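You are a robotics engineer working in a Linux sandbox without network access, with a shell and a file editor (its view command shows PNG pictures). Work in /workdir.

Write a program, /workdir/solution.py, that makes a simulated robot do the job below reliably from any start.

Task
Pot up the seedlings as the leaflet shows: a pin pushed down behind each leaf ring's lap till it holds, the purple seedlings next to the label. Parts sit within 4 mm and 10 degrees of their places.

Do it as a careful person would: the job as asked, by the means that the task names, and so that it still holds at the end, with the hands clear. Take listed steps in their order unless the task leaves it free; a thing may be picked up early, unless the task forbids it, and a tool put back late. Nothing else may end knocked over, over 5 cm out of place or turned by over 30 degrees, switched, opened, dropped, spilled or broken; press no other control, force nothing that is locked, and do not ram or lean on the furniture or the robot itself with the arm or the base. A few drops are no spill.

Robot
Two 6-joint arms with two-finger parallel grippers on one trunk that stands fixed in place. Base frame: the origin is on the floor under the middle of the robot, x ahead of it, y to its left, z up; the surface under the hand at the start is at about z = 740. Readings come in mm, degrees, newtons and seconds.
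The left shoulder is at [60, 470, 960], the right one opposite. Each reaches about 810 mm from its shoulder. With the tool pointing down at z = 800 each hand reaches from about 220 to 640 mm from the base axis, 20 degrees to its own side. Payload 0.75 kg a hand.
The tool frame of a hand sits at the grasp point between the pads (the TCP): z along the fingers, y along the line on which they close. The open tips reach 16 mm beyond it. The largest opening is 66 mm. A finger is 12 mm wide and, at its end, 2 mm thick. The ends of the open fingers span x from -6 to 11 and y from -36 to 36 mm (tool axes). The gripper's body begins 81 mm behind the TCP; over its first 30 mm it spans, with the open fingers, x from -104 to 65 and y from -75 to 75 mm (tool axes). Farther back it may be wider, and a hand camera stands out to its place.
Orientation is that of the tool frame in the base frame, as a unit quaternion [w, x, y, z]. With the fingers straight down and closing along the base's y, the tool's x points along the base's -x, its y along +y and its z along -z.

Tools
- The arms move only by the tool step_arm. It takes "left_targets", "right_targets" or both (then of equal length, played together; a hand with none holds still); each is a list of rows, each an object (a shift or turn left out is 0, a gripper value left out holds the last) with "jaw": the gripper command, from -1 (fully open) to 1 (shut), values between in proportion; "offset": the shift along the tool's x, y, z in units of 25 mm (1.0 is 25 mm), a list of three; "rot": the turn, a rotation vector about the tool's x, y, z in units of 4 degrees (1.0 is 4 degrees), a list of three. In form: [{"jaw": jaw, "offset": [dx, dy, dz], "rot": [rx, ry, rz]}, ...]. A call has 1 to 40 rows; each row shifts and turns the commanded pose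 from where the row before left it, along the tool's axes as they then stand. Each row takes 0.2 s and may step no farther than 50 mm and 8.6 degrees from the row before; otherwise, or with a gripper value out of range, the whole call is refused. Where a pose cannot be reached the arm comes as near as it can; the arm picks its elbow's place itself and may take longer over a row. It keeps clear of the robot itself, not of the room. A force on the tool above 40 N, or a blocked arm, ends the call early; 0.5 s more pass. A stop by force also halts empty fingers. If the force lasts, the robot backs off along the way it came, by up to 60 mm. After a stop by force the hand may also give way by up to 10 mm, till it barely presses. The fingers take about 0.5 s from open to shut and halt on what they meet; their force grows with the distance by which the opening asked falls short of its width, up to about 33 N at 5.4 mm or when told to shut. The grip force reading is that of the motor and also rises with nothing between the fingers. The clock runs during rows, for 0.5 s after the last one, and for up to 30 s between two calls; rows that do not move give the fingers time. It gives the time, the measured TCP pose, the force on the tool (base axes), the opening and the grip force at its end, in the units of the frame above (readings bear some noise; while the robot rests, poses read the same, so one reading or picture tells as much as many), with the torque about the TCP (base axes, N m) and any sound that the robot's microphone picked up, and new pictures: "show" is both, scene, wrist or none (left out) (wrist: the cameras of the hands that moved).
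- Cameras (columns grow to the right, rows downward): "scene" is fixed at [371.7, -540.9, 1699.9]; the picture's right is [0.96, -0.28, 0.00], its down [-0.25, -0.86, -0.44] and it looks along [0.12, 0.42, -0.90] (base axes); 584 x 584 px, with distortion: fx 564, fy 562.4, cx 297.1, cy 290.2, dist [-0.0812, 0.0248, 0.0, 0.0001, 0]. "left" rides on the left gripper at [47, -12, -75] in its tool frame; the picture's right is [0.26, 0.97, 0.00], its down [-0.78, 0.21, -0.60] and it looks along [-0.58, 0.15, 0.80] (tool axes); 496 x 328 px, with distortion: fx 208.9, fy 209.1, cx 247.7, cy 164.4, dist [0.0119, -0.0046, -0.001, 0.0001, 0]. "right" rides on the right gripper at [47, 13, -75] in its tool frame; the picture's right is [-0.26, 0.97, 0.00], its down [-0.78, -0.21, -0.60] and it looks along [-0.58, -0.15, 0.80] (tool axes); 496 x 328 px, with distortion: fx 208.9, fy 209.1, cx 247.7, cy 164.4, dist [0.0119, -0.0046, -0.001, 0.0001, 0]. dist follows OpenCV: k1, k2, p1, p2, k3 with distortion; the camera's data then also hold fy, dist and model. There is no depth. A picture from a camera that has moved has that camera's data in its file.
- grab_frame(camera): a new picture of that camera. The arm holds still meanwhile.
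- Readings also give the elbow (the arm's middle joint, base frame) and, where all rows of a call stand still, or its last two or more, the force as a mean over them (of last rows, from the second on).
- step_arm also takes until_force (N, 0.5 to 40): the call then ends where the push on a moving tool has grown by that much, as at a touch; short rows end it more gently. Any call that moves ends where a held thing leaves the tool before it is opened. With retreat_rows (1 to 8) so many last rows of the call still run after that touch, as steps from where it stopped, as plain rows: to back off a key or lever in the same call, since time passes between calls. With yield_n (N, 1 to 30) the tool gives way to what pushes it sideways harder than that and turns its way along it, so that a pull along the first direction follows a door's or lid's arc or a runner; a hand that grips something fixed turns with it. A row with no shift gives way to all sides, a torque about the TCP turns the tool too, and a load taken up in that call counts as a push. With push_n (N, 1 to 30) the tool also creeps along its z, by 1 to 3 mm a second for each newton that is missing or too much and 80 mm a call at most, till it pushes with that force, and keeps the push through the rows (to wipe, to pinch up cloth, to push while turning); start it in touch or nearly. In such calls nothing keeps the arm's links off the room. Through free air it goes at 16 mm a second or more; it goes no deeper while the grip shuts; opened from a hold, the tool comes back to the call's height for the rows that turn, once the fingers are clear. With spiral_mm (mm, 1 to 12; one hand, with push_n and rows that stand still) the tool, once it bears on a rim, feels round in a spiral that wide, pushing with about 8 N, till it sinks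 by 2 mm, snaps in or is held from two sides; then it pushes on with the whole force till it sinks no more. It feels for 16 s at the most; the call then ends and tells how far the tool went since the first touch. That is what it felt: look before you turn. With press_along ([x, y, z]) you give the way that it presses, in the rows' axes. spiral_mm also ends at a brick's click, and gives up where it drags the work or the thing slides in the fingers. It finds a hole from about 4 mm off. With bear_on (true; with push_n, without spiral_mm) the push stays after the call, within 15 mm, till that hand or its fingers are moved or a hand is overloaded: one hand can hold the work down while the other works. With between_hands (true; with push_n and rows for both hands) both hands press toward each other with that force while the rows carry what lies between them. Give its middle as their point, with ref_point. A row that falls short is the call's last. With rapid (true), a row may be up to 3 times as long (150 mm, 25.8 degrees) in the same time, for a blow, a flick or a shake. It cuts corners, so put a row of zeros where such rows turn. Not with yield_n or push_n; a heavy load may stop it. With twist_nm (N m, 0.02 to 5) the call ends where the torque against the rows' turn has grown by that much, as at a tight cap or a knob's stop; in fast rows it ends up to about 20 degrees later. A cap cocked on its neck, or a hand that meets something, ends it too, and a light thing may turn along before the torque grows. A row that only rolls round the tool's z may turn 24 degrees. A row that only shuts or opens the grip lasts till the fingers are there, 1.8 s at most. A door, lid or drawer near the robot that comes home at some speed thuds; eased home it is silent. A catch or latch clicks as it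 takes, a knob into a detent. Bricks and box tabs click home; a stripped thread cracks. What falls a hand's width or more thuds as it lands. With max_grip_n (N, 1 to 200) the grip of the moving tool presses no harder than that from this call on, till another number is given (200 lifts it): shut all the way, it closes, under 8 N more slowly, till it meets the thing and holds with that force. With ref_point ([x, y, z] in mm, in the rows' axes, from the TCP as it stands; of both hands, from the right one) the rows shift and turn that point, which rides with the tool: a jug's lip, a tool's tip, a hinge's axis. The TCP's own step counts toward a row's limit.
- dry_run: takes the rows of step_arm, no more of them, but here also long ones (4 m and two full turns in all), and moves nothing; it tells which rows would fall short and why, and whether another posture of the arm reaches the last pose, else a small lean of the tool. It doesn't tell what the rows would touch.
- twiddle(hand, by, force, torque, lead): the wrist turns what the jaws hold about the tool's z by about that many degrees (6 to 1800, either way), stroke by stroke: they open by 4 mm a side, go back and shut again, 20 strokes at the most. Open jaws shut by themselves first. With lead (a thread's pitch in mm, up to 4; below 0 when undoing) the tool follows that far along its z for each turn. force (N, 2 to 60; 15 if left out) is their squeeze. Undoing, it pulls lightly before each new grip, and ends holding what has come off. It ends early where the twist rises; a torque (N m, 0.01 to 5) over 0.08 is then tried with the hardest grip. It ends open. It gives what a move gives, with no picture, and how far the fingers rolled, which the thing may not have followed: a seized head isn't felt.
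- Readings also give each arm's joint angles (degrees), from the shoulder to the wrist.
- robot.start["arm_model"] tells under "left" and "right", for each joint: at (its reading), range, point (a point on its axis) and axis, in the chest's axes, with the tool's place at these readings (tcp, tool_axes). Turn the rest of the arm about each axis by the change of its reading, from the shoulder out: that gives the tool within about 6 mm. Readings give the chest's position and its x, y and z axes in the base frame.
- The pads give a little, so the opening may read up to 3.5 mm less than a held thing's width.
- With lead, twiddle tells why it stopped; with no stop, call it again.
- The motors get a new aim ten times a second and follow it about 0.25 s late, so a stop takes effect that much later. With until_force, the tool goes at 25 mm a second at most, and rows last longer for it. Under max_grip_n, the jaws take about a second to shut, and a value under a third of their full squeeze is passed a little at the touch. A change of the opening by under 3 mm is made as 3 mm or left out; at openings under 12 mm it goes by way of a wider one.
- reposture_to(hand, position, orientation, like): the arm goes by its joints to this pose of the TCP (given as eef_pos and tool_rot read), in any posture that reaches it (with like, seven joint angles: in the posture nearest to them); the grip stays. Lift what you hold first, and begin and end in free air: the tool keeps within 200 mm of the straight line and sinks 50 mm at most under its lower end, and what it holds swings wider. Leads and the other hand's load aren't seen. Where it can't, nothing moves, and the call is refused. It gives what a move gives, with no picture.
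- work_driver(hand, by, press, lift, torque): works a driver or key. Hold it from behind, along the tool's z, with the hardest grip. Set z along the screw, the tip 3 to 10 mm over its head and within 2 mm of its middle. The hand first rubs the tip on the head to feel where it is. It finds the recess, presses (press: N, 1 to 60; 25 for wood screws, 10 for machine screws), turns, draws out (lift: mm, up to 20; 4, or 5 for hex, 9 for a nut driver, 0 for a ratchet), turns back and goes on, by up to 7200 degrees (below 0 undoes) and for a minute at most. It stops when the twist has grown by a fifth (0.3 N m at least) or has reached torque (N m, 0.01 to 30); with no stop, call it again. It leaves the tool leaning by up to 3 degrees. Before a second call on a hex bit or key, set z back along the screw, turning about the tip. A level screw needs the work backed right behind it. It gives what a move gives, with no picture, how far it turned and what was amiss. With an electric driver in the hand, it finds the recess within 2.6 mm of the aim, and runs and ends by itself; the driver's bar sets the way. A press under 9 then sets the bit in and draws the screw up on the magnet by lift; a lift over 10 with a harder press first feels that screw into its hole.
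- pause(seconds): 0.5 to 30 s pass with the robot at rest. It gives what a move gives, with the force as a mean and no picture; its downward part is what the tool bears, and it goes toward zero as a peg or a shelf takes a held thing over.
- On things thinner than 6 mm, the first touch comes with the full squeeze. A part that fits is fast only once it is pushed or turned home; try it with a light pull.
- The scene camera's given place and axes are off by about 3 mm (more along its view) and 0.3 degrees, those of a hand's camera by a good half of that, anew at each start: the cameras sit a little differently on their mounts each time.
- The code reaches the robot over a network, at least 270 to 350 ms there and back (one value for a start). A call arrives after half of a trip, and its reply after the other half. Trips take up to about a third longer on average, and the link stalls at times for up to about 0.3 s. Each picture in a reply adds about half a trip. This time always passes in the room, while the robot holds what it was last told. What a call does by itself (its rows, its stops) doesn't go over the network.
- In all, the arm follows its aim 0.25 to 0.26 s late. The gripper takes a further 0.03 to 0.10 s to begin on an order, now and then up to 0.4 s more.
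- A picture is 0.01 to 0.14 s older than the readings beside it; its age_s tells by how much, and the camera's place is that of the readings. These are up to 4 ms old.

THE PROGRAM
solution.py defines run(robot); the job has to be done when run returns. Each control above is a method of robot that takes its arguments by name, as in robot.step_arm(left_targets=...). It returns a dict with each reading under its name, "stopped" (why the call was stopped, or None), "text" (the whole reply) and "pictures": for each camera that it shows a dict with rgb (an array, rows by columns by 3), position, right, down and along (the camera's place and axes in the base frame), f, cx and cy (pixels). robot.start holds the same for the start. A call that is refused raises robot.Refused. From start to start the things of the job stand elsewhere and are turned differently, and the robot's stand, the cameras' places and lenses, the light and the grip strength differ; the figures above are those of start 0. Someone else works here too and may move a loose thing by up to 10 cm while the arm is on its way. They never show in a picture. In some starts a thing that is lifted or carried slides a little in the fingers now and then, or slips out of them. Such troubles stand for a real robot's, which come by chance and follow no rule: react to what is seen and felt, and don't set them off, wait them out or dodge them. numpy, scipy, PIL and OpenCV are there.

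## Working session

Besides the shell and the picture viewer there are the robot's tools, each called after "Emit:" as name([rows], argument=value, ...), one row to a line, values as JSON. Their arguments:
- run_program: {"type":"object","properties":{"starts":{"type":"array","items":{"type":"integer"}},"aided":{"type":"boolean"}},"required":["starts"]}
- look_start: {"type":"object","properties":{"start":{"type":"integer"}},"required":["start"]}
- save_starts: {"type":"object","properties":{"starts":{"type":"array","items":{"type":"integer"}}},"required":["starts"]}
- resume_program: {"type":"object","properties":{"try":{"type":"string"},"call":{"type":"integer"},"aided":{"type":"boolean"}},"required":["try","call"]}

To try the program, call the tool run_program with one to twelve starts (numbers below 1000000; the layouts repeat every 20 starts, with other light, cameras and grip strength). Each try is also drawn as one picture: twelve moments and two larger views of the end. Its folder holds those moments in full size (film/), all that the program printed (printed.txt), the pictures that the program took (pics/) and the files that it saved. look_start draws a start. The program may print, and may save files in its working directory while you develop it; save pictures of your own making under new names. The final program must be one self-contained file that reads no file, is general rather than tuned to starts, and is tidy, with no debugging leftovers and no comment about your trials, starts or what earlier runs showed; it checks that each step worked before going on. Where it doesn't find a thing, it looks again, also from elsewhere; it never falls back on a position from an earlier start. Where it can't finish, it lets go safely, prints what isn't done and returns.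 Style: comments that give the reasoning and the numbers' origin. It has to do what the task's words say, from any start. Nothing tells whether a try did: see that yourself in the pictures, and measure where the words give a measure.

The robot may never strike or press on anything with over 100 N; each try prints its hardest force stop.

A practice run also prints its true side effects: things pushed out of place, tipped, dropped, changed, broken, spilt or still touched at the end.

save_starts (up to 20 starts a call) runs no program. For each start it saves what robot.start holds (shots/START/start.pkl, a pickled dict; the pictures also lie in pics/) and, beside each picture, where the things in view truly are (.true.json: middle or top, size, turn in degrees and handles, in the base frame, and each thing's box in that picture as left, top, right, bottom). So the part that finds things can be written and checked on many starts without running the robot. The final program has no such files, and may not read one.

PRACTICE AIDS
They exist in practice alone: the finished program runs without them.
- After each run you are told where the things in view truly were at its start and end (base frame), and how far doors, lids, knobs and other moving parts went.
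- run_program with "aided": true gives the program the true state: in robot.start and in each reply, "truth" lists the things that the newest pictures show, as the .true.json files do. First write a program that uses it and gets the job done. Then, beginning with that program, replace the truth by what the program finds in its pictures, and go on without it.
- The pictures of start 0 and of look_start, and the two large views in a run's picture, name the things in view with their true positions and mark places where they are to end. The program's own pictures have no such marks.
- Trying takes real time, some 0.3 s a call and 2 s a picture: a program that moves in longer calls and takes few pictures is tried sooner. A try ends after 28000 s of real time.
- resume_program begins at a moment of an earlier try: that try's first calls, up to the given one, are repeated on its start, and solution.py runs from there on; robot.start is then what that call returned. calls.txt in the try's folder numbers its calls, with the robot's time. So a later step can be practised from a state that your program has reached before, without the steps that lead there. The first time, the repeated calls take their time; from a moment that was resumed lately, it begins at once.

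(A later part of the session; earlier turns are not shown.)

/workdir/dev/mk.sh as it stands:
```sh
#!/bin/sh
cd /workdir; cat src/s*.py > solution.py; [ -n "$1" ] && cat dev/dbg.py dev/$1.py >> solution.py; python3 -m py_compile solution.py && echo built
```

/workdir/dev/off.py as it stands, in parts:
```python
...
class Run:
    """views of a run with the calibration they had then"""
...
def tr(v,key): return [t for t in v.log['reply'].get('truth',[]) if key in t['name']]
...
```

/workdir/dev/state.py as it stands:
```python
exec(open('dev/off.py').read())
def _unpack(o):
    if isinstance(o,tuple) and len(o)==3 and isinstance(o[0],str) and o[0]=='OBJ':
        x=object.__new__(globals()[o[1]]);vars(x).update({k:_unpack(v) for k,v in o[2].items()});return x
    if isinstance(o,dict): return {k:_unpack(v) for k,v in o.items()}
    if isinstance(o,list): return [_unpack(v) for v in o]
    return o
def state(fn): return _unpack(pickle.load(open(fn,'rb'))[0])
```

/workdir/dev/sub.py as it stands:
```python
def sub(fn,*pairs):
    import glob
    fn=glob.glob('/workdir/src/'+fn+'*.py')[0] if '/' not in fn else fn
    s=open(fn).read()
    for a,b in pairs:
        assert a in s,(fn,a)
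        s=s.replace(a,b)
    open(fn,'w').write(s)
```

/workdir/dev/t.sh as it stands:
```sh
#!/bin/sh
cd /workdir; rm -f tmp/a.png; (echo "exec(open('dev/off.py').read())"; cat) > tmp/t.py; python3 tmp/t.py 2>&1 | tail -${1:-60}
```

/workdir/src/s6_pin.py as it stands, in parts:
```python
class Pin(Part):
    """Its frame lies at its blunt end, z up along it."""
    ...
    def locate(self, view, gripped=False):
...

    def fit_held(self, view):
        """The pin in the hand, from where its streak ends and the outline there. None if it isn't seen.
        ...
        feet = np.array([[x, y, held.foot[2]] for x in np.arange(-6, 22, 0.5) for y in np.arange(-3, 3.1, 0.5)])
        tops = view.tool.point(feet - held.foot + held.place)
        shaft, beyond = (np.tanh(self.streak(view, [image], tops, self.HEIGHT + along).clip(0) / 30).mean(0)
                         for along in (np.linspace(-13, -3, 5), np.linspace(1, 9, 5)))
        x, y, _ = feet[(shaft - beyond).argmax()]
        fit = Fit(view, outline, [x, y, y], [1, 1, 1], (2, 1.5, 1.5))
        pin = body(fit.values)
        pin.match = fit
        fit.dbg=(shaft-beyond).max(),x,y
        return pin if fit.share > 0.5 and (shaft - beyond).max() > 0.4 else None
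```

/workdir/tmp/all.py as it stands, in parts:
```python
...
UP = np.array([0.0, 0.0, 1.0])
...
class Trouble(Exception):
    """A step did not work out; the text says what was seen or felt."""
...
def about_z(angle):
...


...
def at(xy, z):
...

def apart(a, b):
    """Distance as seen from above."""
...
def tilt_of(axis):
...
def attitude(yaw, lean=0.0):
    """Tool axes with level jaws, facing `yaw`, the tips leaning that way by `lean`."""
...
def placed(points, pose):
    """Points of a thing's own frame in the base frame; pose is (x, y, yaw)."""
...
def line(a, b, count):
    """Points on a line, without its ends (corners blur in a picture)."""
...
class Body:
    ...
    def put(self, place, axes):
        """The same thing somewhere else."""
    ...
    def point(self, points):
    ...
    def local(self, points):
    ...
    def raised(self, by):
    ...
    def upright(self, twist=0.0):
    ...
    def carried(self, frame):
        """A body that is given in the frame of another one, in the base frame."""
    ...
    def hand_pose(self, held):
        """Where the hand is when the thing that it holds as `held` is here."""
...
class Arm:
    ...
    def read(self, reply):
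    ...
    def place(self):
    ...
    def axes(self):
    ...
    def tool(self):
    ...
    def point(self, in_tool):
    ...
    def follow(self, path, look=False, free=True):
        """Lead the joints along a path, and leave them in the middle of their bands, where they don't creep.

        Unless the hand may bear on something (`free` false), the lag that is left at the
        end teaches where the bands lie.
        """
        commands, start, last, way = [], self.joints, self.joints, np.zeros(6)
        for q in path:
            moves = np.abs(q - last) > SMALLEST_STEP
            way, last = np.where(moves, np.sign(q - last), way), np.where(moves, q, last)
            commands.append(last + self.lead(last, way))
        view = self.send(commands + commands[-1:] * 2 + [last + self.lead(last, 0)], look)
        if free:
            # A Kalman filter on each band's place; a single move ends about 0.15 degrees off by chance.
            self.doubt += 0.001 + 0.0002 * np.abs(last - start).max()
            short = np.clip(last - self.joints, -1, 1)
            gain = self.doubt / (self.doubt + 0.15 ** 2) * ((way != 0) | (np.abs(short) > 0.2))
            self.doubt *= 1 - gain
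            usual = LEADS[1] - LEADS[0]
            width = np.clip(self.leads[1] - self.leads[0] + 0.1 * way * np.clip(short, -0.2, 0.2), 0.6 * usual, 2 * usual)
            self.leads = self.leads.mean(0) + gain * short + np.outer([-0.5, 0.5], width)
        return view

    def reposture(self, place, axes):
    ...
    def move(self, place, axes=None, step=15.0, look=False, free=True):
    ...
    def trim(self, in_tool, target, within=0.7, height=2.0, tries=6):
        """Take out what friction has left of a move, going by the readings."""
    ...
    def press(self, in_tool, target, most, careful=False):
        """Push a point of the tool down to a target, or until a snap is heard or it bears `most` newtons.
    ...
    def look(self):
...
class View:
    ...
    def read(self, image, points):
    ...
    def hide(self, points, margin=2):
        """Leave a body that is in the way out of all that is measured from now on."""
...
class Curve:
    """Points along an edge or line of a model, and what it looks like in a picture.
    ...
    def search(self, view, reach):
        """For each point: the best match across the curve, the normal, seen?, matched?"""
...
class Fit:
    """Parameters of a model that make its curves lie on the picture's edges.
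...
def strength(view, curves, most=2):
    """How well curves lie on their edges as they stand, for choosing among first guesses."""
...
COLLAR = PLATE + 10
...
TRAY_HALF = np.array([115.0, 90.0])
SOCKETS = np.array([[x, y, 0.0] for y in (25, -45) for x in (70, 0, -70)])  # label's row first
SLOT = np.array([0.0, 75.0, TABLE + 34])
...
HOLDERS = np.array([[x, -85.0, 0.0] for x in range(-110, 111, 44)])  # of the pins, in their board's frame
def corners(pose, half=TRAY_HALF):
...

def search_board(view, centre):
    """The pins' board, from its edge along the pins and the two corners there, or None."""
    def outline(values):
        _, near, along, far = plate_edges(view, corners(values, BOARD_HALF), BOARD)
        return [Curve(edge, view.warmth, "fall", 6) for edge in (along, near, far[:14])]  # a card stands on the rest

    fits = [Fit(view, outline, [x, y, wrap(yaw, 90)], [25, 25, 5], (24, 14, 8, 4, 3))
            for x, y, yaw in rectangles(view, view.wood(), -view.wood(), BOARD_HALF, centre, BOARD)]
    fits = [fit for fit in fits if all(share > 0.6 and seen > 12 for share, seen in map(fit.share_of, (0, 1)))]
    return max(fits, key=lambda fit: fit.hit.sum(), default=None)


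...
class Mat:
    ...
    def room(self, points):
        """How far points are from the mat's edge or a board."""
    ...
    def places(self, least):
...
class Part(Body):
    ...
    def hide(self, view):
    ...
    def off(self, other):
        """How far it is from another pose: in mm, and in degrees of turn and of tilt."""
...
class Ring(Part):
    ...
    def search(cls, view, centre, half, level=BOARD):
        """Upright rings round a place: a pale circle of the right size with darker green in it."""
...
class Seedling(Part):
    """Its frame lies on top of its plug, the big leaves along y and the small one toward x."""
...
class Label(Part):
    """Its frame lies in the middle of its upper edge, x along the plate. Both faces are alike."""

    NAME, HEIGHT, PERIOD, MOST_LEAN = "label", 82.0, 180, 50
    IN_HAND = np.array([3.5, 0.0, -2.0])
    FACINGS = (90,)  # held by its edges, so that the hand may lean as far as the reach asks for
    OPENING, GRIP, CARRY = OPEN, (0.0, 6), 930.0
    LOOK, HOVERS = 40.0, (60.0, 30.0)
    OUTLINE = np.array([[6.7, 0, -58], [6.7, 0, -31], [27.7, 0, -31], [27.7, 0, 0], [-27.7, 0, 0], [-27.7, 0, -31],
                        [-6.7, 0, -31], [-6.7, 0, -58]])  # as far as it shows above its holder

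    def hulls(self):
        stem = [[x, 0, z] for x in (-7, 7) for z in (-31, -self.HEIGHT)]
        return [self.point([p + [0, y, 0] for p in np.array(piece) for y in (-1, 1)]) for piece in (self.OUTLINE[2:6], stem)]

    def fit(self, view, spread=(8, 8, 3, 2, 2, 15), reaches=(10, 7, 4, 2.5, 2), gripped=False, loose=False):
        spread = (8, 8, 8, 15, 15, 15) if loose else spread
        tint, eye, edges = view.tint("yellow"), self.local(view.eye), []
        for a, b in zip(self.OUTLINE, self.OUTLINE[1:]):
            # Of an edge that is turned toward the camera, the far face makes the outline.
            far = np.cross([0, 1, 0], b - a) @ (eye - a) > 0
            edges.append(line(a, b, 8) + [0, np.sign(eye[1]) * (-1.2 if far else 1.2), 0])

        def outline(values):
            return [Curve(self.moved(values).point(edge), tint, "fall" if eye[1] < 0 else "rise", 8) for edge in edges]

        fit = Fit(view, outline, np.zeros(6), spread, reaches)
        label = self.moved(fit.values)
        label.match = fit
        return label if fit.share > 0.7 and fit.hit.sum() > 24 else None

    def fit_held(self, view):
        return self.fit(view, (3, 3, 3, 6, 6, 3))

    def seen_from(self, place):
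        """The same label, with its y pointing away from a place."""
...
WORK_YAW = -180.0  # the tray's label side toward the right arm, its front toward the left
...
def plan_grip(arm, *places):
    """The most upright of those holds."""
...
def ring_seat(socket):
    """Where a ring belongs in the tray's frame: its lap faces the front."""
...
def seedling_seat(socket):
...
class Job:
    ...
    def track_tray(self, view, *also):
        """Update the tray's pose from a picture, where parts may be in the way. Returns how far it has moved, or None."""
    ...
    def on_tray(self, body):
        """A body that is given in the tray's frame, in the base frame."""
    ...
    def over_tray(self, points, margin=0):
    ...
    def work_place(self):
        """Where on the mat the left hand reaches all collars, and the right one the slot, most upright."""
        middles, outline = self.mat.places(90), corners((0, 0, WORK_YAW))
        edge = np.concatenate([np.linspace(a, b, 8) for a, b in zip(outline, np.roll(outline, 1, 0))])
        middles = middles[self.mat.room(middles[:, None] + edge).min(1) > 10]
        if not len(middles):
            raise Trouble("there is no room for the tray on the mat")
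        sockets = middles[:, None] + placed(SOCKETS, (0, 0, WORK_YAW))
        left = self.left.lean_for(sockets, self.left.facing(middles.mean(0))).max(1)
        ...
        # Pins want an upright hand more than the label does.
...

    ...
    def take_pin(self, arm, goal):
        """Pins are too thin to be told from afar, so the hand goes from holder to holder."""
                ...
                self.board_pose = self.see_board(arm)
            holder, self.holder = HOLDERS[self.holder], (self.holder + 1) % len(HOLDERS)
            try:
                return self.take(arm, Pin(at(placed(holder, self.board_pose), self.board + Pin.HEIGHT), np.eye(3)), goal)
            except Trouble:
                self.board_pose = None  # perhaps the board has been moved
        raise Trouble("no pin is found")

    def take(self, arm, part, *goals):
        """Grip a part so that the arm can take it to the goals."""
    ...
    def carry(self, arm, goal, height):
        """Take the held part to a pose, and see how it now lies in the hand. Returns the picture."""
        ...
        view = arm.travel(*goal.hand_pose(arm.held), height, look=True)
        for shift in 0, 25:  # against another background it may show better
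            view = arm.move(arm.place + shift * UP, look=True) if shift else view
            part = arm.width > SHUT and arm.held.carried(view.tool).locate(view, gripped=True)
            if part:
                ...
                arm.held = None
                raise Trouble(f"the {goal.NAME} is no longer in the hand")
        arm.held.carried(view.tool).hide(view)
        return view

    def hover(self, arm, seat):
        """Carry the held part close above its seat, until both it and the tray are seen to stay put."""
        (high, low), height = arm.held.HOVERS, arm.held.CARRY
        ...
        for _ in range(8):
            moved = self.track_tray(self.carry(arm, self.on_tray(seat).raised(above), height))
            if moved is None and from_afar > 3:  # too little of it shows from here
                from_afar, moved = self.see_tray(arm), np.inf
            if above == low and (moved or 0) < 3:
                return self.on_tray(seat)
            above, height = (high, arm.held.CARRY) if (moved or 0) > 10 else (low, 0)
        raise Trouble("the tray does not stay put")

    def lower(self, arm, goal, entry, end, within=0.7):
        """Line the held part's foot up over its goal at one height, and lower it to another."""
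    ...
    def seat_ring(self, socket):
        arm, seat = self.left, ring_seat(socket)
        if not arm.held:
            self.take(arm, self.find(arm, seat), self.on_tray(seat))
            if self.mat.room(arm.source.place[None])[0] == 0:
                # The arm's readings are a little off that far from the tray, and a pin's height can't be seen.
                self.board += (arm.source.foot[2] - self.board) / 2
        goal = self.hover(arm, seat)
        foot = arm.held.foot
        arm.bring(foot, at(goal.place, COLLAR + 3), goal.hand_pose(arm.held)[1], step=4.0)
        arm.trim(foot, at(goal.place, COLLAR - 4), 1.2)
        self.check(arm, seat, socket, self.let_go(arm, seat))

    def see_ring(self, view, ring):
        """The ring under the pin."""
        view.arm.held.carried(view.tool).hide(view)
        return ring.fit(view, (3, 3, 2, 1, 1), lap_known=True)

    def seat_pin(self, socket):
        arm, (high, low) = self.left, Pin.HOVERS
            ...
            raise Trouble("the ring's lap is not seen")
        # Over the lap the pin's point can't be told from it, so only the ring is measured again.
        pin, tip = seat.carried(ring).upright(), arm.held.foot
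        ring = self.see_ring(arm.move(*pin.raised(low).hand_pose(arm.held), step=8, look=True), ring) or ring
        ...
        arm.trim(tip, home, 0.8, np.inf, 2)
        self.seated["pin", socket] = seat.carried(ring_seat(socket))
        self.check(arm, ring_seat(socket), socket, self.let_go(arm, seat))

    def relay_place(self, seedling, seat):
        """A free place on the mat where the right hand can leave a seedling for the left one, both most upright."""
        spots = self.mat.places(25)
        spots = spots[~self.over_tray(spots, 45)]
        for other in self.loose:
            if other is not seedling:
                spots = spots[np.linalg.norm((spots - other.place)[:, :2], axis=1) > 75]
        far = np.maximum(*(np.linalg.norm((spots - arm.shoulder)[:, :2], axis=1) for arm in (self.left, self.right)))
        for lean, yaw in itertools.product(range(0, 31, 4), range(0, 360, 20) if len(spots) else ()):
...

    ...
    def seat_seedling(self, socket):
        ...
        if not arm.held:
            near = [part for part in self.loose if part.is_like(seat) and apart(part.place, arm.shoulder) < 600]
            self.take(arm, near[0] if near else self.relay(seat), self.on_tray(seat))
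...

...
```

View /workdir/tmp/a.png

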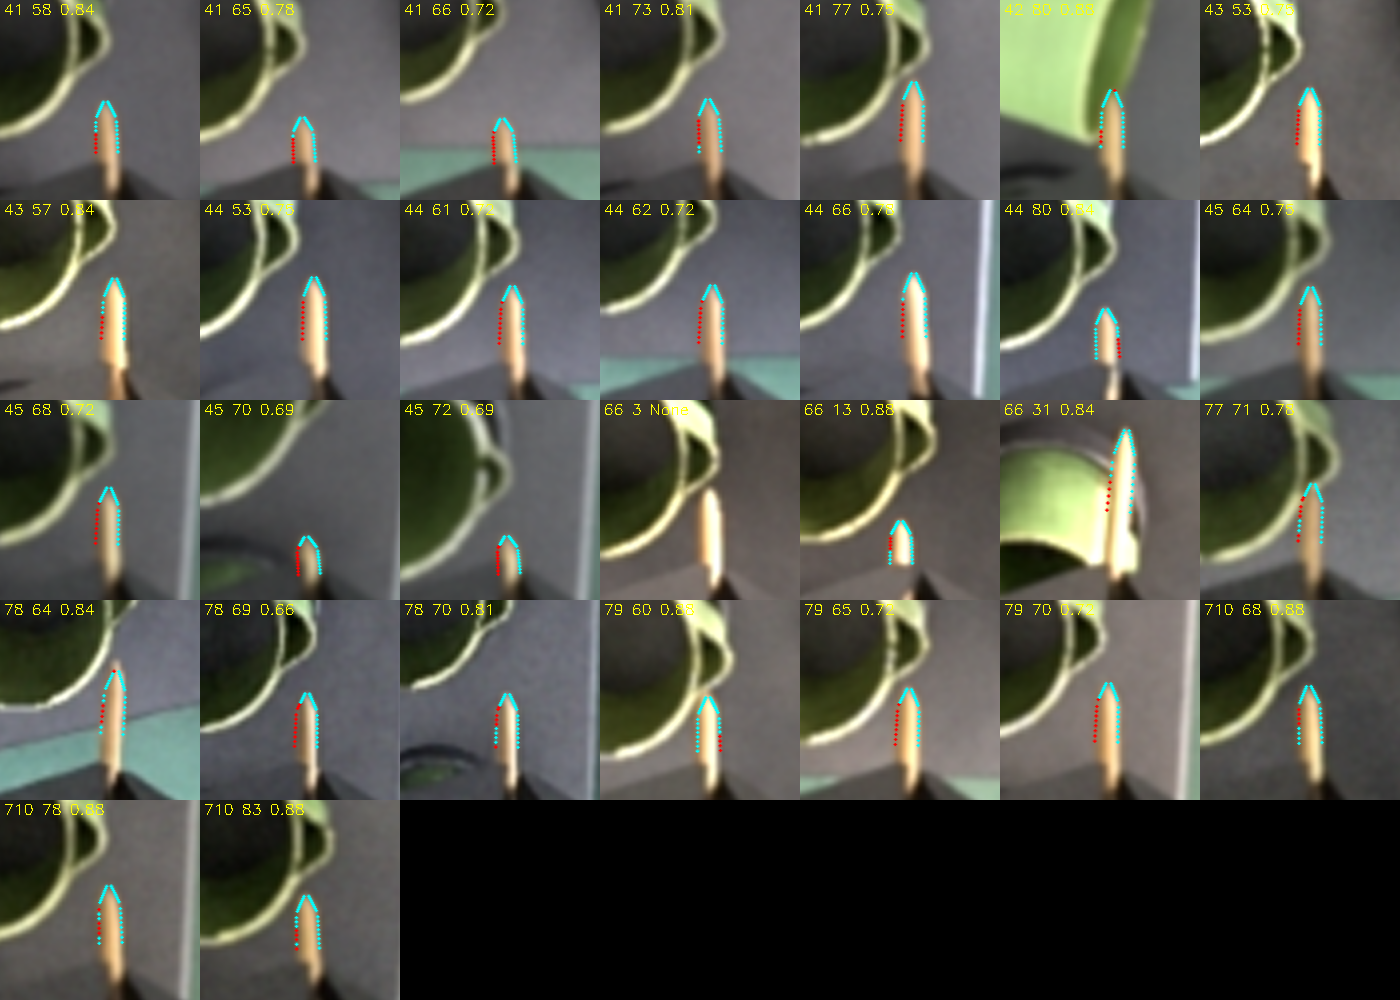

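```bash
cd /workdir && python3 - <<'E'
exec(open('dev/sub.py').read())
sub('s6',("        fit.dbg=(shaft-beyond).max(),x,y\n",""))
sub('s7',('''    OUTLINE = np.array([[6.7, 0, -58], [6.7, 0, -31], [27.7, 0, -31], [27.7, 0, 0], [-27.7, 0, 0], [-27.7, 0, -31],
                        [-6.7, 0, -31], [-6.7, 0, -58]])  # as far as it shows above its holder

    def hulls(self):
        stem = [[x, 0, z] for x in (-7, 7) for z in (-31, -self.HEIGHT)]
        return [self.point([p + [0, y, 0] for p in np.array(piece) for y in (-1, 1)]) for piece in (self.OUTLINE[2:6], stem)]
''','''    SIDE = np.array([[0, 0, -82], [2, 0, -82], [7.1, 0, -74], [7.1, 0, -58], [7.1, 0, -31.7], [27.7, 0, -31.7], [27.7, 0, 0]])
    OUTLINE = np.r_[SIDE, SIDE[::-1] * [-1, 1, 1]]

    def hulls(self):
        pieces = self.OUTLINE[5:9], self.OUTLINE[np.abs(self.OUTLINE[:, 0]) < 8]  # plate and stem
        return [self.point([p + [0, y, 0] for p in piece for y in (-1, 1)]) for piece in pieces]
'''),('''        for a, b in zip(self.OUTLINE, self.OUTLINE[1:]):
''','''        shown = self.OUTLINE if gripped else self.OUTLINE[3:-3]  # a holder or the slot hides its end
        for a, b in zip(shown, shown[1:]):
'''),('''            edges.append(line(a, b, 8) + [0, np.sign(eye[1]) * (-1.2 if far else 1.2), 0])
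''','''            edges.append(line(a, b, 8 if np.linalg.norm(b - a) > 5 else 2) + [0, np.sign(eye[1]) * (-1.2 if far else 1.2), 0])
'''),('''        return self.fit(view, (3, 3, 3, 6, 6, 3))
''','''        return self.fit(view, (3, 3, 3, 6, 6, 3), gripped=True)
'''),("LOOK, HOVERS = 40.0, (60.0, 30.0)","LOOK, HOVERS = 40.0, (60.0, 36.0)"))
sub('s4',('''def search_board(view, centre):''','''def fit_slot(view, tray):
    """The tray's pose, shifted so that the slot lies on the dark slit in its funnel; None if that isn't seen."""
    def slit(shift):
        outline = corners(np.r_[placed(SLOT, tray)[:2] + shift, tray[2]], np.array([7.3, 1.4])) + (SLOT[2] - 2) * UP
        return [Curve(line(a, b, count), view.light, "rise", 8) for a, b, count in zip(outline, np.roll(outline, -1, 0), (10, 3) * 2)]

    guess = max(itertools.product(np.arange(-3, 3.1, 0.5), repeat=2), key=lambda shift: strength(view, slit(shift), 6))
    fit = Fit(view, slit, guess, [1, 1], (1.5, 1.5))
    return tray + np.r_[fit.values, 0] if fit.share > 0.6 and fit.hit.sum() > 12 else None


def search_board(view, centre):'''))
sub('s8',('''        middles = middles[self.mat.room(middles[:, None] + edge).min(1) > 10]
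''','''        # Beside its near corner on the right, a seedling must have room to be passed from hand to hand.
        passing = placed([90, TRAY_HALF[1] + 24, 0], (0, 0, WORK_YAW))
        middles = middles[(self.mat.room(middles[:, None] + edge).min(1) > 10) & (self.mat.room(middles + passing) > 36)]
'''))
sub('s9',('''        spots = self.mat.places(25)
        spots = spots[~self.over_tray(spots, 45)]
        for other in self.loose:
            if other is not seedling:
                spots = spots[np.linalg.norm((spots - other.place)[:, :2], axis=1) > 75]
''','''        spots = self.mat.places(21)  # the plug's foot needs 14 mm, the open hand 70 from whatever is tall
        spots = spots[~self.over_tray(spots, 23)]
        others = [part.place for part in self.loose if apart(part.place, seedling.place) > 20]
        for other in *placed(np.r_[SOCKETS, [SLOT]], self.tray), *others:
            spots = spots[np.linalg.norm((spots - other)[:, :2], axis=1) > 75]
'''),("apart(part.place, arm.shoulder) < 600]","apart(part.place, arm.shoulder) < 615]"),
('''            holder, self.holder = HOLDERS[self.holder], (self.holder + 1) % len(HOLDERS)
            try:
                return self.take(arm, Pin(at(placed(holder, self.board_pose), self.board + Pin.HEIGHT), np.eye(3)), goal)
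            except Trouble:
                self.board_pose = None  # perhaps the board has been moved
''','''            holder = placed(HOLDERS[self.holder % len(HOLDERS)], self.board_pose)
            try:
                return self.take(arm, Pin(at(holder, self.board + Pin.HEIGHT), np.eye(3)), goal)
            except Trouble:
                self.board_pose, self.holder = None, self.holder + 1  # perhaps the board has been moved
'''),
('''        for shift in 0, 25:  # against another background it may show better
            view = arm.move(arm.place + shift * UP, look=True) if shift else view
''','''        for shift in 0 * UP, 25 * UP, 12 * arm.axes[:, 1]:  # against another background it may show better
            view = arm.move(arm.place + shift, look=True) if shift.any() else view
'''),
('''                raise Trouble(f"the {goal.NAME} is no longer in the hand")
''','''                raise Trouble(f"the {goal.NAME} is no longer in the hand")
            if not isinstance(goal, Seedling):  # its ring forgives a few millimetres
                raise Trouble(f"the {goal.NAME} is not seen clearly in the hand")
'''),
('''        arm.trim(foot, at(goal.place, COLLAR - 4), 1.2)
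''','''        arm.trim(foot, at(goal.place, COLLAR - 4), 1.2)
        # The light grip gives way if the ring catches on the collar, and then it must not be let go.
        ring = arm.held.carried(arm.tool).fit_held(arm.look())
        if ring and (max(ring.off(goal)[1:]) > 6 or ring.foot[2] > COLLAR):
            raise Trouble("the ring has caught on its collar's edge")
'''),
('''    def see_ring(self, view, ring):
        """The ring under the pin."""
        view.arm.held.carried(view.tool).hide(view)
        return ring.fit(view, (3, 3, 2, 1, 1), lap_known=True)
''','''    def see_ring(self, view, ring):
        """The ring under the pin, or None. The pin hides the lap, so the ring's turn is taken as it was."""
        view.arm.held.carried(view.tool).hide(view)
        seen = ring.fit(view, (3, 3, 2, 1, 1), lap_known=True)
        return seen and seen.put(seen.place, about_z(ring.yaw - seen.yaw) @ seen.axes)
'''),
('''        if not arm.held:
            self.take_pin(arm, seat.carried(ring))
        ring = self.see_ring(self.carry(arm, seat.carried(ring).upright().raised(high), Pin.CARRY), ring)
        if not ring or not ring.sure:
''','''        grip = None
        if not arm.held:
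            self.take_pin(arm, seat.carried(ring))
            grip = arm.tool
        # First the pin is held beside the lap, where neither hides the other.
        view = self.carry(arm, seat.moved([0, -7, high, 0, 0, 0]).carried(ring).upright(), Pin.CARRY)
        if grip:  # now it is known where its point stood, in case it has to be put back
            arm.source = arm.held.carried(grip)
        ring = ring.fit(view, (3, 3, 2, 1, 1), lap_known=True)
        if not ring or not ring.sure:
'''),
('''        # Over the lap the pin's point can't be told from it, so only the ring is measured again.
''',''),
('''        self.seated["pin", socket] = seat.carried(ring_seat(socket))
''','''        self.seated["pin", socket], self.holder = seat.carried(ring_seat(socket)), self.holder + 1
'''),
('''        goal = self.hover(arm, seat)
        self.lower(arm, goal, SLOT[2] + 3, SLOT[2] - 5)
        arm.press(arm.held.foot, goal.foot - 10 * UP, 8)
''','''        # The slot's funnel forgives 2 mm, so the slot itself is measured, in one picture with the label's point.
        view = self.hover(arm, seat)
        closer = fit_slot(view, self.tray)
        self.tray = self.tray if closer is None else closer
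        goal, tip = self.on_tray(seat), arm.held.foot
        arm.move(*goal.raised(SLOT[2] + 6 - goal.foot[2]).hand_pose(arm.held), step=4.0)
        # It goes in without force, and from 4 N on it would slide out of the fingers.
        if not arm.press(tip, at(goal.foot, SLOT[2] - 7), 2, careful=True):
            raise Trouble("the label has met the slot's edge")
        arm.press(tip, goal.foot, 2)
'''),
('''        """Carry the held part close above its seat, until both it and the tray are seen to stay put."""''',
'''        """Carry the held part close above its seat, until both it and the tray are seen to stay put. Returns the picture."""'''),
('''            moved = self.track_tray(self.carry(arm, self.on_tray(seat).raised(above), height))
''','''            view = self.carry(arm, self.on_tray(seat).raised(above), height)
            moved = self.track_tray(view)
'''),
('''                return self.on_tray(seat)
            above''','''                return view
            above'''),
('''        goal = self.hover(arm, seat)
        foot = arm.held.foot
''','''        self.hover(arm, seat)
        goal, foot = self.on_tray(seat), arm.held.foot
'''),
('''        goal = self.hover(arm, seat)
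        # The fingers stay above the ring, and the plug drops the last few millimetres.
        self.lower(arm, goal, ''','''        self.hover(arm, seat)
        # The fingers stay above the ring, and the plug drops the last few millimetres.
        self.lower(arm, self.on_tray(seat), '''))
E
dev/mk.sh e20; dev/t.sh <<'E'
exec(open('dev/state.py').read())
for name,ns,tray in (('037_start8',(137,138,140,141),(432,67.4,-179.8)),('037_start10',(158,159),(341.8,21.1,-179.8))):
    R=Run(name)
    for n in ns:
        v=R[n];g=Label(Label.IN_HAND,attitude(90,10 if name[-1]=='8' else 0).T).carried(v.tool).locate(v,True);g.hide(v)
        print(n,v.tool.local(g.foot),g.match.share,fit_slot(v,np.array(tray)),fit_slot(v,np.array(tray)+[2,-2,0]))
for name,ns in (('037_start8',(135,136)),('037_start10',(156,157))):
    R=Run(name)
    for n in ns:
        v=R[n];t=tr(v,'label')[0];print(n,[(l.place,l.yaw,l.match.share) for l in Label.search(v,t['centre'],100)],t['centre'])
v=Run('037_start10')[160];l=Label(placed(SLOT+62*UP,(341.8,21.1,-179.8)),about_z(0)).locate(v);print(l.place,l.match.share)
for f in sorted(glob.glob('runs/03[47]_*/tray.state')):
    j=state(f);old=j.tray;j.tray=j.work_place();j.loose=[];o=[]
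    for d in ([0,0,0],[0,-16,0],[0,-10,6],[0,-10,-6]):
        j.tray=j.work_place()+d
        try: p=j.relay_place(Seedling([450,-300,788],about_z(-90),'green'),seedling_seat(2));o.append(p.place[:2].round())
        except Trouble: o.append(None)
    seat=j.on_tray(Label(SLOT+62*UP,np.eye(3))).seen_from(j.right.shoulder)
    print(f[5:16],old,j.work_place(),o,'lean %.0f'%tilt_of(-seat.hand_pose(plan_grip(j.right,seat))[1][:,2]))
E
```

```text
built
137 [17.96 -0.42 78.  ] 0.9746835443037974 [ 430.7   65.8 -179.8] [ 430.76   65.8  -179.8 ]
138 [17.89 -0.47 78.13] 0.9746835443037974 [ 429.9    65.72 -179.8 ] [ 430.06   65.74 -179.8 ]
140 [17.92 -0.42 78.26] 0.9620253164556962 [ 430.49   65.73 -179.8 ] [ 430.55   65.72 -179.8 ]
141 [17.89 -0.5  78.15] 0.9746835443037974 [ 431.55   66.78 -179.8 ] [ 431.55   66.78 -179.8 ]
158 [ 5.85  1.52 79.78] 0.9493670886075949 [ 341.98   20.56 -179.8 ] [ 341.98   20.56 -179.8 ]
159 [ 5.74  1.53 80.17] 0.9620253164556962 [ 341.38   20.71 -179.8 ] [ 341.38   20.71 -179.8 ]
135 [(array([ 594.18, -307.66,  829.37]), np.float64(83.66678218650904), np.float64(1.0))] [599.0, -301.0, 789.0]
136 [(array([ 594.98, -305.75,  827.33]), np.float64(83.18319399442474), np.float64(0.9464285714285714))] [599.0, -301.0, 789.0]
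156 [(array([ 493.07, -280.35,  829.94]), np.float64(96.54219562313652), np.float64(1.0))] [493.0, -273.0, 789.0]
157 [(array([ 493.51, -277.88,  829.68]), np.float64(96.19575655648782), np.float64(1.0))] [493.0, -273.0, 789.0]
[341.24 -54.14 835.31] 0.9642857142857143
034_start1/ [ 385.71   71.82 -179.3 ] [ 380.42   66.27 -180.  ] [array([272., -48.]), array([272., -66.]), array([272., -69.]), array([272., -48.])] lean 0
034_start2/ [ 387.55   69.53 -178.42] [ 375.75   63.68 -180.  ] [array([268., -50.]), array([268., -68.]), array([268., -71.]), array([268., -50.])] lean 0
034_start3/ [ 378.63   65.6  -179.37] [ 374.04   62.19 -180.  ] [array([266., -52.]), array([266., -70.]), array([266., -73.]), array([266., -52.])] lean 0
034_start4/ [ 387.89   69.07 -178.23] [ 375.65   62.86 -180.  ] [array([265., -51.]), array([265., -69.]), array([268., -72.]), array([265., -51.])] lean 0
034_start5/ [ 430.76  109.12 -179.17] [ 430.31  107.69 -180.  ] [array([322.,  -6.]), array([322., -24.]), array([322., -27.]), array([322.,  -6.])] lean 20
034_start6/ [ 478.49  119.12 -178.06] [ 471.42  116.98 -180.  ] [array([363.,  -0.]), array([366., -15.]), array([366., -18.]), array([363.,  -0.])] lean 28
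037_start10 [ 340.16   29.79 -178.77] [ 327.44   23.67 -180.  ] [array([219., -90.]), array([ 219., -108.]), array([ 219., -111.]), array([219., -90.])] lean 0
037_start7/ [ 424.58  108.12 -179.4 ] [ 423.03  137.92 -180.  ] [array([318.,   3.]), array([318.,   3.]), array([318.,   3.]), array([318.,   3.])] lean 22
037_start8/ [ 425.91   69.97 -179.04] [ 426.76   71.75 -180.  ] [array([319., -42.]), array([319., -60.]), array([319., -63.]), array([319., -42.])] lean 6
037_start9/ [ 380.15   65.08 -178.83] [ 378.15   85.98 -180.  ] [array([270., -28.]), array([270., -46.]), array([300., -46.]), array([270., -28.])] lean 2
```

Emit:
run_program(starts=[11,12,13,14,15,16], aided=true)

```text
start 11: the program ran to its end; ended at 905 s after 277 calls; force stops 0; side effects: none; picture: runs/038_start11/film.png
truly, at the start (base frame, mm): black potting tray middle [437.0, -2.0, 757.0], turned -97.0 degrees; rolled leaf ring middle [326.0, 367.0, 765.0], turned -75.0 degrees; green plug seedling middle [336.0, -233.0, 789.0], turned -80.0 degrees; rolled leaf ring middle [326.0, 291.0, 765.0], turned -130.0 degrees; green plug seedling middle [464.0, -291.0, 789.0], turned -80.0 degrees; rolled leaf ring middle [410.0, 365.0, 765.0], turned -30.0 degrees; green plug seedling middle [365.0, -391.0, 789.0], turned -80.0 degrees; rolled leaf ring middle [409.0, 289.0, 765.0], turned -85.0 degrees; purple plug seedling middle [449.0, -213.0, 789.0], turned -80.0 degrees; rolled leaf ring middle [492.0, 368.0, 765.0], turned -110.0 degrees; purple plug seedling middle [351.0, -312.0, 789.0], turned -80.0 degrees; rolled leaf ring middle [492.0, 288.0, 765.0], turned -55.0 degrees; purple plug seedling middle [478.0, -370.0, 789.0], turned -80.0 degrees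; yellow row label middle [549.0, -255.0, 789.0], turned -80.0 degrees; parts board middle [434.0, -297.0, 754.0], turned -80.0 degrees; seed cloth middle [626.0, -501.0, 764.0], its own corners [[527.0, -481.0, 754.0], [601.0, -509.0, 741.0], [719.0, -518.0, 741.0], [619.0, -460.0, 778.0]], 14% lying open
truly, at the end (base frame, mm): black potting tray middle [378.0, 69.0, 757.0], turned -179.0 degrees; rolled leaf ring middle [447.0, 116.0, 771.0], turned 176.0 degrees; green plug seedling middle [336.0, -233.0, 789.0], turned -80.0 degrees; rolled leaf ring middle [378.0, 116.0, 771.0], turned -180.0 degrees; green plug seedling middle [464.0, -291.0, 789.0], turned -80.0 degrees; rolled leaf ring middle [379.0, 47.0, 771.0], turned 179.0 degrees; green plug seedling middle [365.0, -391.0, 789.0], turned -80.0 degrees; rolled leaf ring middle [309.0, 46.0, 771.0], turned 179.0 degrees; rolled leaf ring middle [308.0, 115.0, 771.0], turned 180.0 degrees; purple plug seedling middle [351.0, -312.0, 789.0], turned -80.0 degrees; rolled leaf ring middle [410.0, 190.0, 772.0], turned 153.0 degrees; purple plug seedling middle [478.0, -370.0, 789.0], turned -80.0 degrees; yellow row label middle [549.0, -255.0, 789.0], turned -80.0 degrees; palm rib pin middle [379.0, 65.0, 787.0], turned -133.0 degrees; palm rib pin middle [420.0, 198.0, 793.0], turned -169.0 degrees; parts board middle [434.0, -297.0, 754.0], turned -80.0 degrees
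pin 3: the pin has missed the gap behind the lap
pin 3: the ring sits 15.7 mm and 7 degrees off
ring 3: the ring is not seen clearly
ring 3: the ring is not seen clearly
ring 3: the ring is out of the left arm's reach
ring 3: the ring is not seen clearly
ring 3: the ring is not seen clearly
ring 3: the ring is not seen clearly
Giving up: the ring is not seen clearly
Not done: ring 3, pin 3, pin 4, pin 5, pin 6, seedling 1, seedling 2, seedling 3, seedling 4, seedling 5, seedling 6, label 1

start 12: the program ran to its end; ended at 323 s after 101 calls; force stops 0; side effects: none; picture: runs/038_start12/film.png
truly, at the start (base frame, mm): black potting tray middle [480.0, 97.0, 757.0], turned -74.0 degrees; rolled leaf ring middle [366.0, 470.0, 765.0], turned -74.0 degrees; green plug seedling middle [386.0, -106.0, 789.0], turned 162.0 degrees; rolled leaf ring middle [368.0, 394.0, 765.0], turned -129.0 degrees; green plug seedling middle [507.0, -204.0, 789.0], turned -94.0 degrees; rolled leaf ring middle [451.0, 469.0, 765.0], turned -29.0 degrees; green plug seedling middle [386.0, -275.0, 789.0], turned -94.0 degrees; rolled leaf ring middle [450.0, 393.0, 765.0], turned -84.0 degrees; purple plug seedling middle [513.0, -124.0, 789.0], turned -94.0 degrees; rolled leaf ring middle [532.0, 473.0, 765.0], turned -109.0 degrees; purple plug seedling middle [392.0, -196.0, 789.0], turned -94.0 degrees; rolled leaf ring middle [533.0, 392.0, 765.0], turned -54.0 degrees; purple plug seedling middle [501.0, -284.0, 789.0], turned -94.0 degrees; yellow row label middle [599.0, -191.0, 789.0], turned -94.0 degrees; palm rib pin middle [371.0, 315.0, 768.0], turned -179.0 degrees; palm rib pin middle [415.0, 315.0, 768.0], turned -179.0 degrees
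truly, at the end (base frame, mm): black potting tray middle [511.0, 39.0, 757.0], turned 178.0 degrees; rolled leaf ring middle [366.0, 470.0, 765.0], turned -74.0 degrees; green plug seedling middle [386.0, -106.0, 789.0], turned 162.0 degrees; rolled leaf ring middle [368.0, 394.0, 765.0], turned -129.0 degrees; green plug seedling middle [507.0, -204.0, 789.0], turned -94.0 degrees; rolled leaf ring middle [511.0, 17.0, 771.0], turned 177.0 degrees; green plug seedling middle [386.0, -275.0, 789.0], turned -94.0 degrees; rolled leaf ring middle [441.0, 19.0, 771.0], turned 177.0 degrees; purple plug seedling middle [513.0, -124.0, 789.0], turned -94.0 degrees; rolled leaf ring middle [532.0, 473.0, 765.0], turned -109.0 degrees; purple plug seedling middle [392.0, -196.0, 789.0], turned -94.0 degrees; rolled leaf ring middle [533.0, 392.0, 765.0], turned -54.0 degrees; purple plug seedling middle [501.0, -284.0, 789.0], turned -94.0 degrees; yellow row label middle [599.0, -191.0, 789.0], turned -94.0 degrees; palm rib pin middle [503.0, 316.0, 768.0], turned -179.0 degrees; palm rib pin middle [547.0, 316.0, 768.0], turned -179.0 degrees
ring 1: the ring can't be taken to its place as it is held
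ring 3: the ring is out of the left arm's reach
ring 3: the ring is out of the left arm's reach
ring 3: the ring is out of the left arm's reach
ring 3: the ring is out of the left arm's reach
ring 3: the ring is out of the left arm's reach
ring 3: the ring is out of the left arm's reach
Giving up: the ring is out of the left arm's reach
Not done: ring 3, ring 4, ring 5, ring 6, pin 1, pin 2, pin 3, pin 4, pin 5, pin 6, seedling 1, seedling 2, seedling 3, seedling 4, seedling 5, seedling 6, label 1

start 13: the program ran to its end; ended at 363 s after 121 calls; force stops 0; side effects: pot ring is still touched; picture: runs/038_start13/film.png
truly, at the start (base frame, mm): black potting tray middle [473.0, -17.0, 757.0], turned -76.0 degrees; rolled leaf ring middle [385.0, 361.0, 765.0], turned -78.0 degrees; green plug seedling middle [388.0, -249.0, 789.0], turned 59.0 degrees; rolled leaf ring middle [381.0, 285.0, 765.0], turned -133.0 degrees; green plug seedling middle [501.0, -313.0, 789.0], turned -89.0 degrees; rolled leaf ring middle [469.0, 355.0, 765.0], turned -33.0 degrees; green plug seedling middle [387.0, -395.0, 789.0], turned -89.0 degrees; purple plug seedling middle [499.0, -233.0, 789.0], turned -89.0 degrees; rolled leaf ring middle [551.0, 354.0, 765.0], turned -113.0 degrees; purple plug seedling middle [386.0, -315.0, 789.0], turned -89.0 degrees; rolled leaf ring middle [547.0, 273.0, 765.0], turned -58.0 degrees; purple plug seedling middle [502.0, -393.0, 789.0], turned -89.0 degrees; yellow row label middle [591.0, -292.0, 789.0], turned -89.0 degrees; parts board middle [471.0, -314.0, 754.0], turned -89.0 degrees; parts board middle [501.0, 285.0, 786.0], turned -93.0 degrees; seed cloth middle [676.0, -501.0, 764.0],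 its own corners [[577.0, -481.0, 754.0], [651.0, -509.0, 741.0], [769.0, -518.0, 741.0], [669.0, -460.0, 778.0]], 14% lying open
truly, at the end (base frame, mm): black potting tray middle [427.0, 57.0, 757.0], turned -178.0 degrees; rolled leaf ring middle [385.0, 361.0, 765.0], turned -78.0 degrees; green plug seedling middle [388.0, -249.0, 789.0], turned 59.0 degrees; rolled leaf ring middle [381.0, 285.0, 765.0], turned -133.0 degrees; green plug seedling middle [501.0, -313.0, 789.0], turned -89.0 degrees; rolled leaf ring middle [428.0, 34.0, 771.0], turned -179.0 degrees; green plug seedling middle [387.0, -395.0, 789.0], turned -89.0 degrees; rolled leaf ring middle [358.0, 32.0, 771.0], turned 180.0 degrees; purple plug seedling middle [499.0, -233.0, 789.0], turned -89.0 degrees; rolled leaf ring middle [530.0, 357.0, 810.0], turned -113.0 degrees; purple plug seedling middle [386.0, -315.0, 789.0], turned -89.0 degrees; rolled leaf ring middle [497.0, 35.0, 771.0], turned -178.0 degrees; purple plug seedling middle [502.0, -393.0, 789.0], turned -89.0 degrees; yellow row label middle [591.0, -292.0, 789.0], turned -89.0 degrees; palm rib pin middle [380.0, 206.0, 768.0], turned 177.0 degrees; palm rib pin middle [424.0, 204.0, 768.0], turned 177.0 degrees
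ring 4: the ring has caught on its collar's edge
ring 4: the ring has caught on its collar's edge
ring 4: the ring has caught on its collar's edge
ring 4: the ring has caught on its collar's edge
ring 4: the ring has caught on its collar's edge
ring 4: the left arm stopped: out of reach
Giving up: the left arm stopped: out of reach
The left hand is not clear: the left arm stopped: out of reach
Not done: ring 4, ring 5, ring 6, pin 1, pin 2, pin 3, pin 4, pin 5, pin 6, seedling 1, seedling 2, seedling 3, seedling 4, seedling 5, seedling 6, label 1

start 14: the program ran to its end; ended at 1781 s after 621 calls; force stops 0; side effects: none; picture: runs/038_start14/film.png
truly, at the start (base frame, mm): black potting tray middle [512.0, 27.0, 757.0], turned -100.0 degrees; rolled leaf ring middle [399.0, 456.0, 765.0], turned -88.0 degrees; green plug seedling middle [378.0, -175.0, 789.0], turned 160.0 degrees; rolled leaf ring middle [382.0, 382.0, 765.0], turned -143.0 degrees; green plug seedling middle [510.0, -245.0, 789.0], turned -90.0 degrees; rolled leaf ring middle [481.0, 435.0, 765.0], turned -43.0 degrees; green plug seedling middle [395.0, -325.0, 789.0], turned -90.0 degrees; rolled leaf ring middle [462.0, 361.0, 765.0], turned -98.0 degrees; purple plug seedling middle [510.0, -177.0, 789.0], turned -150.0 degrees; rolled leaf ring middle [561.0, 420.0, 765.0], turned -123.0 degrees; purple plug seedling middle [394.0, -263.0, 789.0], turned 152.0 degrees; rolled leaf ring middle [543.0, 341.0, 765.0], turned -68.0 degrees; purple plug seedling middle [510.0, -325.0, 789.0], turned -90.0 degrees; yellow row label middle [601.0, -225.0, 789.0], turned -90.0 degrees; parts board middle [480.0, -245.0, 754.0], turned -90.0 degrees; seed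 cloth middle [676.0, -451.0, 764.0], its own corners [[577.0, -431.0, 754.0], [651.0, -459.0, 741.0], [769.0, -468.0, 741.0], [669.0, -410.0, 778.0]], 14% lying open
truly, at the end (base frame, mm): black potting tray middle [432.0, 108.0, 757.0], turned -179.0 degrees; rolled leaf ring middle [502.0, 155.0, 771.0], turned -179.0 degrees; green plug seedling middle [431.0, 154.0, 795.0], turned -178.0 degrees; rolled leaf ring middle [361.0, 154.0, 771.0], turned -178.0 degrees; green plug seedling middle [362.0, 150.0, 795.0], turned -178.0 degrees; rolled leaf ring middle [431.0, 86.0, 771.0], turned 179.0 degrees; green plug seedling middle [503.0, 151.0, 795.0], turned -180.0 degrees; rolled leaf ring middle [363.0, 85.0, 771.0], turned -179.0 degrees; purple plug seedling middle [431.0, 84.0, 795.0], turned -179.0 degrees; rolled leaf ring middle [431.0, 155.0, 771.0], turned 178.0 degrees; purple plug seedling middle [363.0, 82.0, 795.0], turned -179.0 degrees; rolled leaf ring middle [502.0, 87.0, 771.0], turned 177.0 degrees; purple plug seedling middle [500.0, 85.0, 795.0], turned 180.0 degrees; yellow row label middle [432.0, 32.0, 795.0], turned -1.0 degrees; palm rib pin middle [432.0, 104.0, 786.0], turned -162.0 degrees; palm rib pin middle [503.0, 105.0, 787.0], turned -161.0 degrees
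ring 3: the ring has caught on its collar's edge
ring 3: the ring can't be taken to its place as it is held
ring 3: the ring is no longer in the hand
ring 3: the ring has caught on its collar's edge
ring 4: the ring is no longer where it was
ring 6: the ring has caught on its collar's edge
seedling 1: the seedling sits 4.0 mm and 1 degrees off
seedling 6: the seedling sits 4.5 mm and 20 degrees off
label 1: the label has met the slot's edge
last look 1: the tray is not seen
last look 1: the tray is not seen
last look 1: the tray is not seen
last look 1: the tray is not seen
last look 1: the tray is not seen
last look 1: the tray is not seen
Giving up: the tray is not seen
All six seedlings are potted up, and the label is in.

start 15: the program ran to its end; ended at 1450 s after 538 calls; force stops 0; side effects: none; picture: runs/038_start15/film.png
truly, at the start (base frame, mm): black potting tray middle [456.0, 43.0, 757.0], turned -99.0 degrees; rolled leaf ring middle [320.0, 427.0, 765.0], turned -75.0 degrees; green plug seedling middle [334.0, -195.0, 789.0], turned -84.0 degrees; rolled leaf ring middle [320.0, 351.0, 765.0], turned -130.0 degrees; green plug seedling middle [456.0, -263.0, 789.0], turned -84.0 degrees; rolled leaf ring middle [404.0, 425.0, 765.0], turned -30.0 degrees; green plug seedling middle [350.0, -354.0, 789.0], turned -84.0 degrees; rolled leaf ring middle [403.0, 349.0, 765.0], turned -85.0 degrees; purple plug seedling middle [448.0, -183.0, 789.0], turned -84.0 degrees; rolled leaf ring middle [486.0, 428.0, 765.0], turned -110.0 degrees; purple plug seedling middle [342.0, -274.0, 789.0], turned -84.0 degrees; rolled leaf ring middle [486.0, 347.0, 765.0], turned -55.0 degrees; purple plug seedling middle [464.0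, -342.0, 789.0], turned -84.0 degrees; yellow row label middle [544.0, -234.0, 789.0], turned -84.0 degrees; parts board middle [426.0, -266.0, 754.0], turned -84.0 degrees; seed cloth middle [627.0, -450.0, 764.0], its own corners [[528.0, -431.0, 754.0], [602.0, -459.0, 741.0], [719.0, -468.0, 741.0], [619.0, -410.0, 778.0]], 14% lying open
truly, at the end (base frame, mm): black potting tray middle [385.0, 72.0, 757.0], turned -178.0 degrees; rolled leaf ring middle [454.0, 122.0, 771.0], turned -175.0 degrees; green plug seedling middle [382.0, 119.0, 795.0], turned -177.0 degrees; rolled leaf ring middle [383.0, 121.0, 771.0], turned 179.0 degrees; rolled leaf ring middle [386.0, 49.0, 771.0], turned -179.0 degrees; green plug seedling middle [453.0, 120.0, 795.0], turned -178.0 degrees; rolled leaf ring middle [317.0, 48.0, 771.0], turned 179.0 degrees; purple plug seedling middle [455.0, 52.0, 795.0], turned -173.0 degrees; rolled leaf ring middle [313.0, 116.0, 771.0], turned -180.0 degrees; purple plug seedling middle [387.0, 47.0, 795.0], turned -179.0 degrees; rolled leaf ring middle [455.0, 54.0, 771.0], turned -175.0 degrees; purple plug seedling middle [317.0, 44.0, 795.0], turned -177.0 degrees; yellow row label middle [388.0, -1.0, 795.0], turned 2.0 degrees; palm rib pin middle [386.0, 67.0, 786.0], turned -132.0 degrees; palm rib pin middle [452.0, 140.0, 786.0], turned -151.0 degrees; parts board middle [439.0, 359.0, 786.0], turned -91.0 degrees
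ring 2: the ring has caught on its collar's edge
ring 4: the ring has caught on its collar's edge
seedling 5: the seedling sits 3.9 mm and 0 degrees off
last look 1: the tray is not seen
All six seedlings are potted up, and the label is in.

start 16: the program ran to its end; ended at 918 s after 291 calls; force stops 0; side effects: none; picture: runs/038_start16/film.png
truly, at the start (base frame, mm): black potting tray middle [536.0, 40.0, 757.0], turned -103.0 degrees; rolled leaf ring middle [423.0, 410.0, 765.0], turned -77.0 degrees; green plug seedling middle [423.0, -177.0, 789.0], turned -137.0 degrees; rolled leaf ring middle [420.0, 334.0, 765.0], turned -132.0 degrees; green plug seedling middle [553.0, -241.0, 789.0], turned -86.0 degrees; rolled leaf ring middle [507.0, 405.0, 765.0], turned -32.0 degrees; green plug seedling middle [444.0, -328.0, 789.0], turned -86.0 degrees; rolled leaf ring middle [503.0, 329.0, 765.0], turned -87.0 degrees; purple plug seedling middle [548.0, -161.0, 789.0], turned -86.0 degrees; rolled leaf ring middle [589.0, 405.0, 765.0], turned -112.0 degrees; purple plug seedling middle [439.0, -248.0, 789.0], turned -86.0 degrees; rolled leaf ring middle [586.0, 325.0, 765.0], turned -57.0 degrees; purple plug seedling middle [559.0, -321.0, 789.0], turned -86.0 degrees; yellow row label middle [643.0, -215.0, 789.0], turned -86.0 degrees; parts board middle [523.0, -243.0, 754.0], turned -86.0 degrees; parts board middle [540.0, 336.0, 786.0], turned -92.0 degrees
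truly, at the end (base frame, mm): black potting tray middle [480.0, 107.0, 757.0], turned -178.0 degrees; rolled leaf ring middle [549.0, 156.0, 771.0], turned -179.0 degrees; green plug seedling middle [423.0, -177.0, 789.0], turned -137.0 degrees; rolled leaf ring middle [409.0, 153.0, 771.0], turned -179.0 degrees; green plug seedling middle [553.0, -241.0, 789.0], turned -86.0 degrees; rolled leaf ring middle [458.0, 230.0, 766.0], turned 161.0 degrees; green plug seedling middle [444.0, -328.0, 789.0], turned -86.0 degrees; rolled leaf ring middle [410.0, 83.0, 771.0], turned 180.0 degrees; purple plug seedling middle [548.0, -161.0, 789.0], turned -86.0 degrees; rolled leaf ring middle [479.0, 154.0, 771.0], turned -179.0 degrees; purple plug seedling middle [439.0, -248.0, 789.0], turned -86.0 degrees; rolled leaf ring middle [550.0, 86.0, 771.0], turned 179.0 degrees; purple plug seedling middle [559.0, -321.0, 789.0], turned -86.0 degrees; yellow row label middle [643.0, -215.0, 789.0], turned -86.0 degrees; palm rib pin middle [464.0, 246.0, 783.0], turned -176.0 degrees; palm rib pin middle [505.0, 253.0, 768.0], turned 177.0 degrees
ring 3: the ring has caught on its collar's edge
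ring 3: the ring can't be taken to its place as it is held
ring 6: the ring has caught on its collar's edge
ring 6: the ring can't be taken to its place as it is held
ring 6: the ring has caught on its collar's edge
ring 6: the ring can't be taken to its place as it is held
pin 2: the pin has missed the gap behind the lap
pin 2: the ring sits 16.3 mm and 6 degrees off
ring 2: the ring is not seen clearly
ring 2: the ring is out of the left arm's reach
ring 2: the ring is not seen clearly
ring 2: the ring is out of the left arm's reach
ring 2: the ring is out of the left arm's reach
ring 2: the ring is out of the left arm's reach
Giving up: the ring is out of the left arm's reach
Not done: ring 2, pin 2, pin 3, pin 4, pin 5, pin 6, seedling 1, seedling 2, seedling 3, seedling 4, seedling 5, seedling 6, label 1
```

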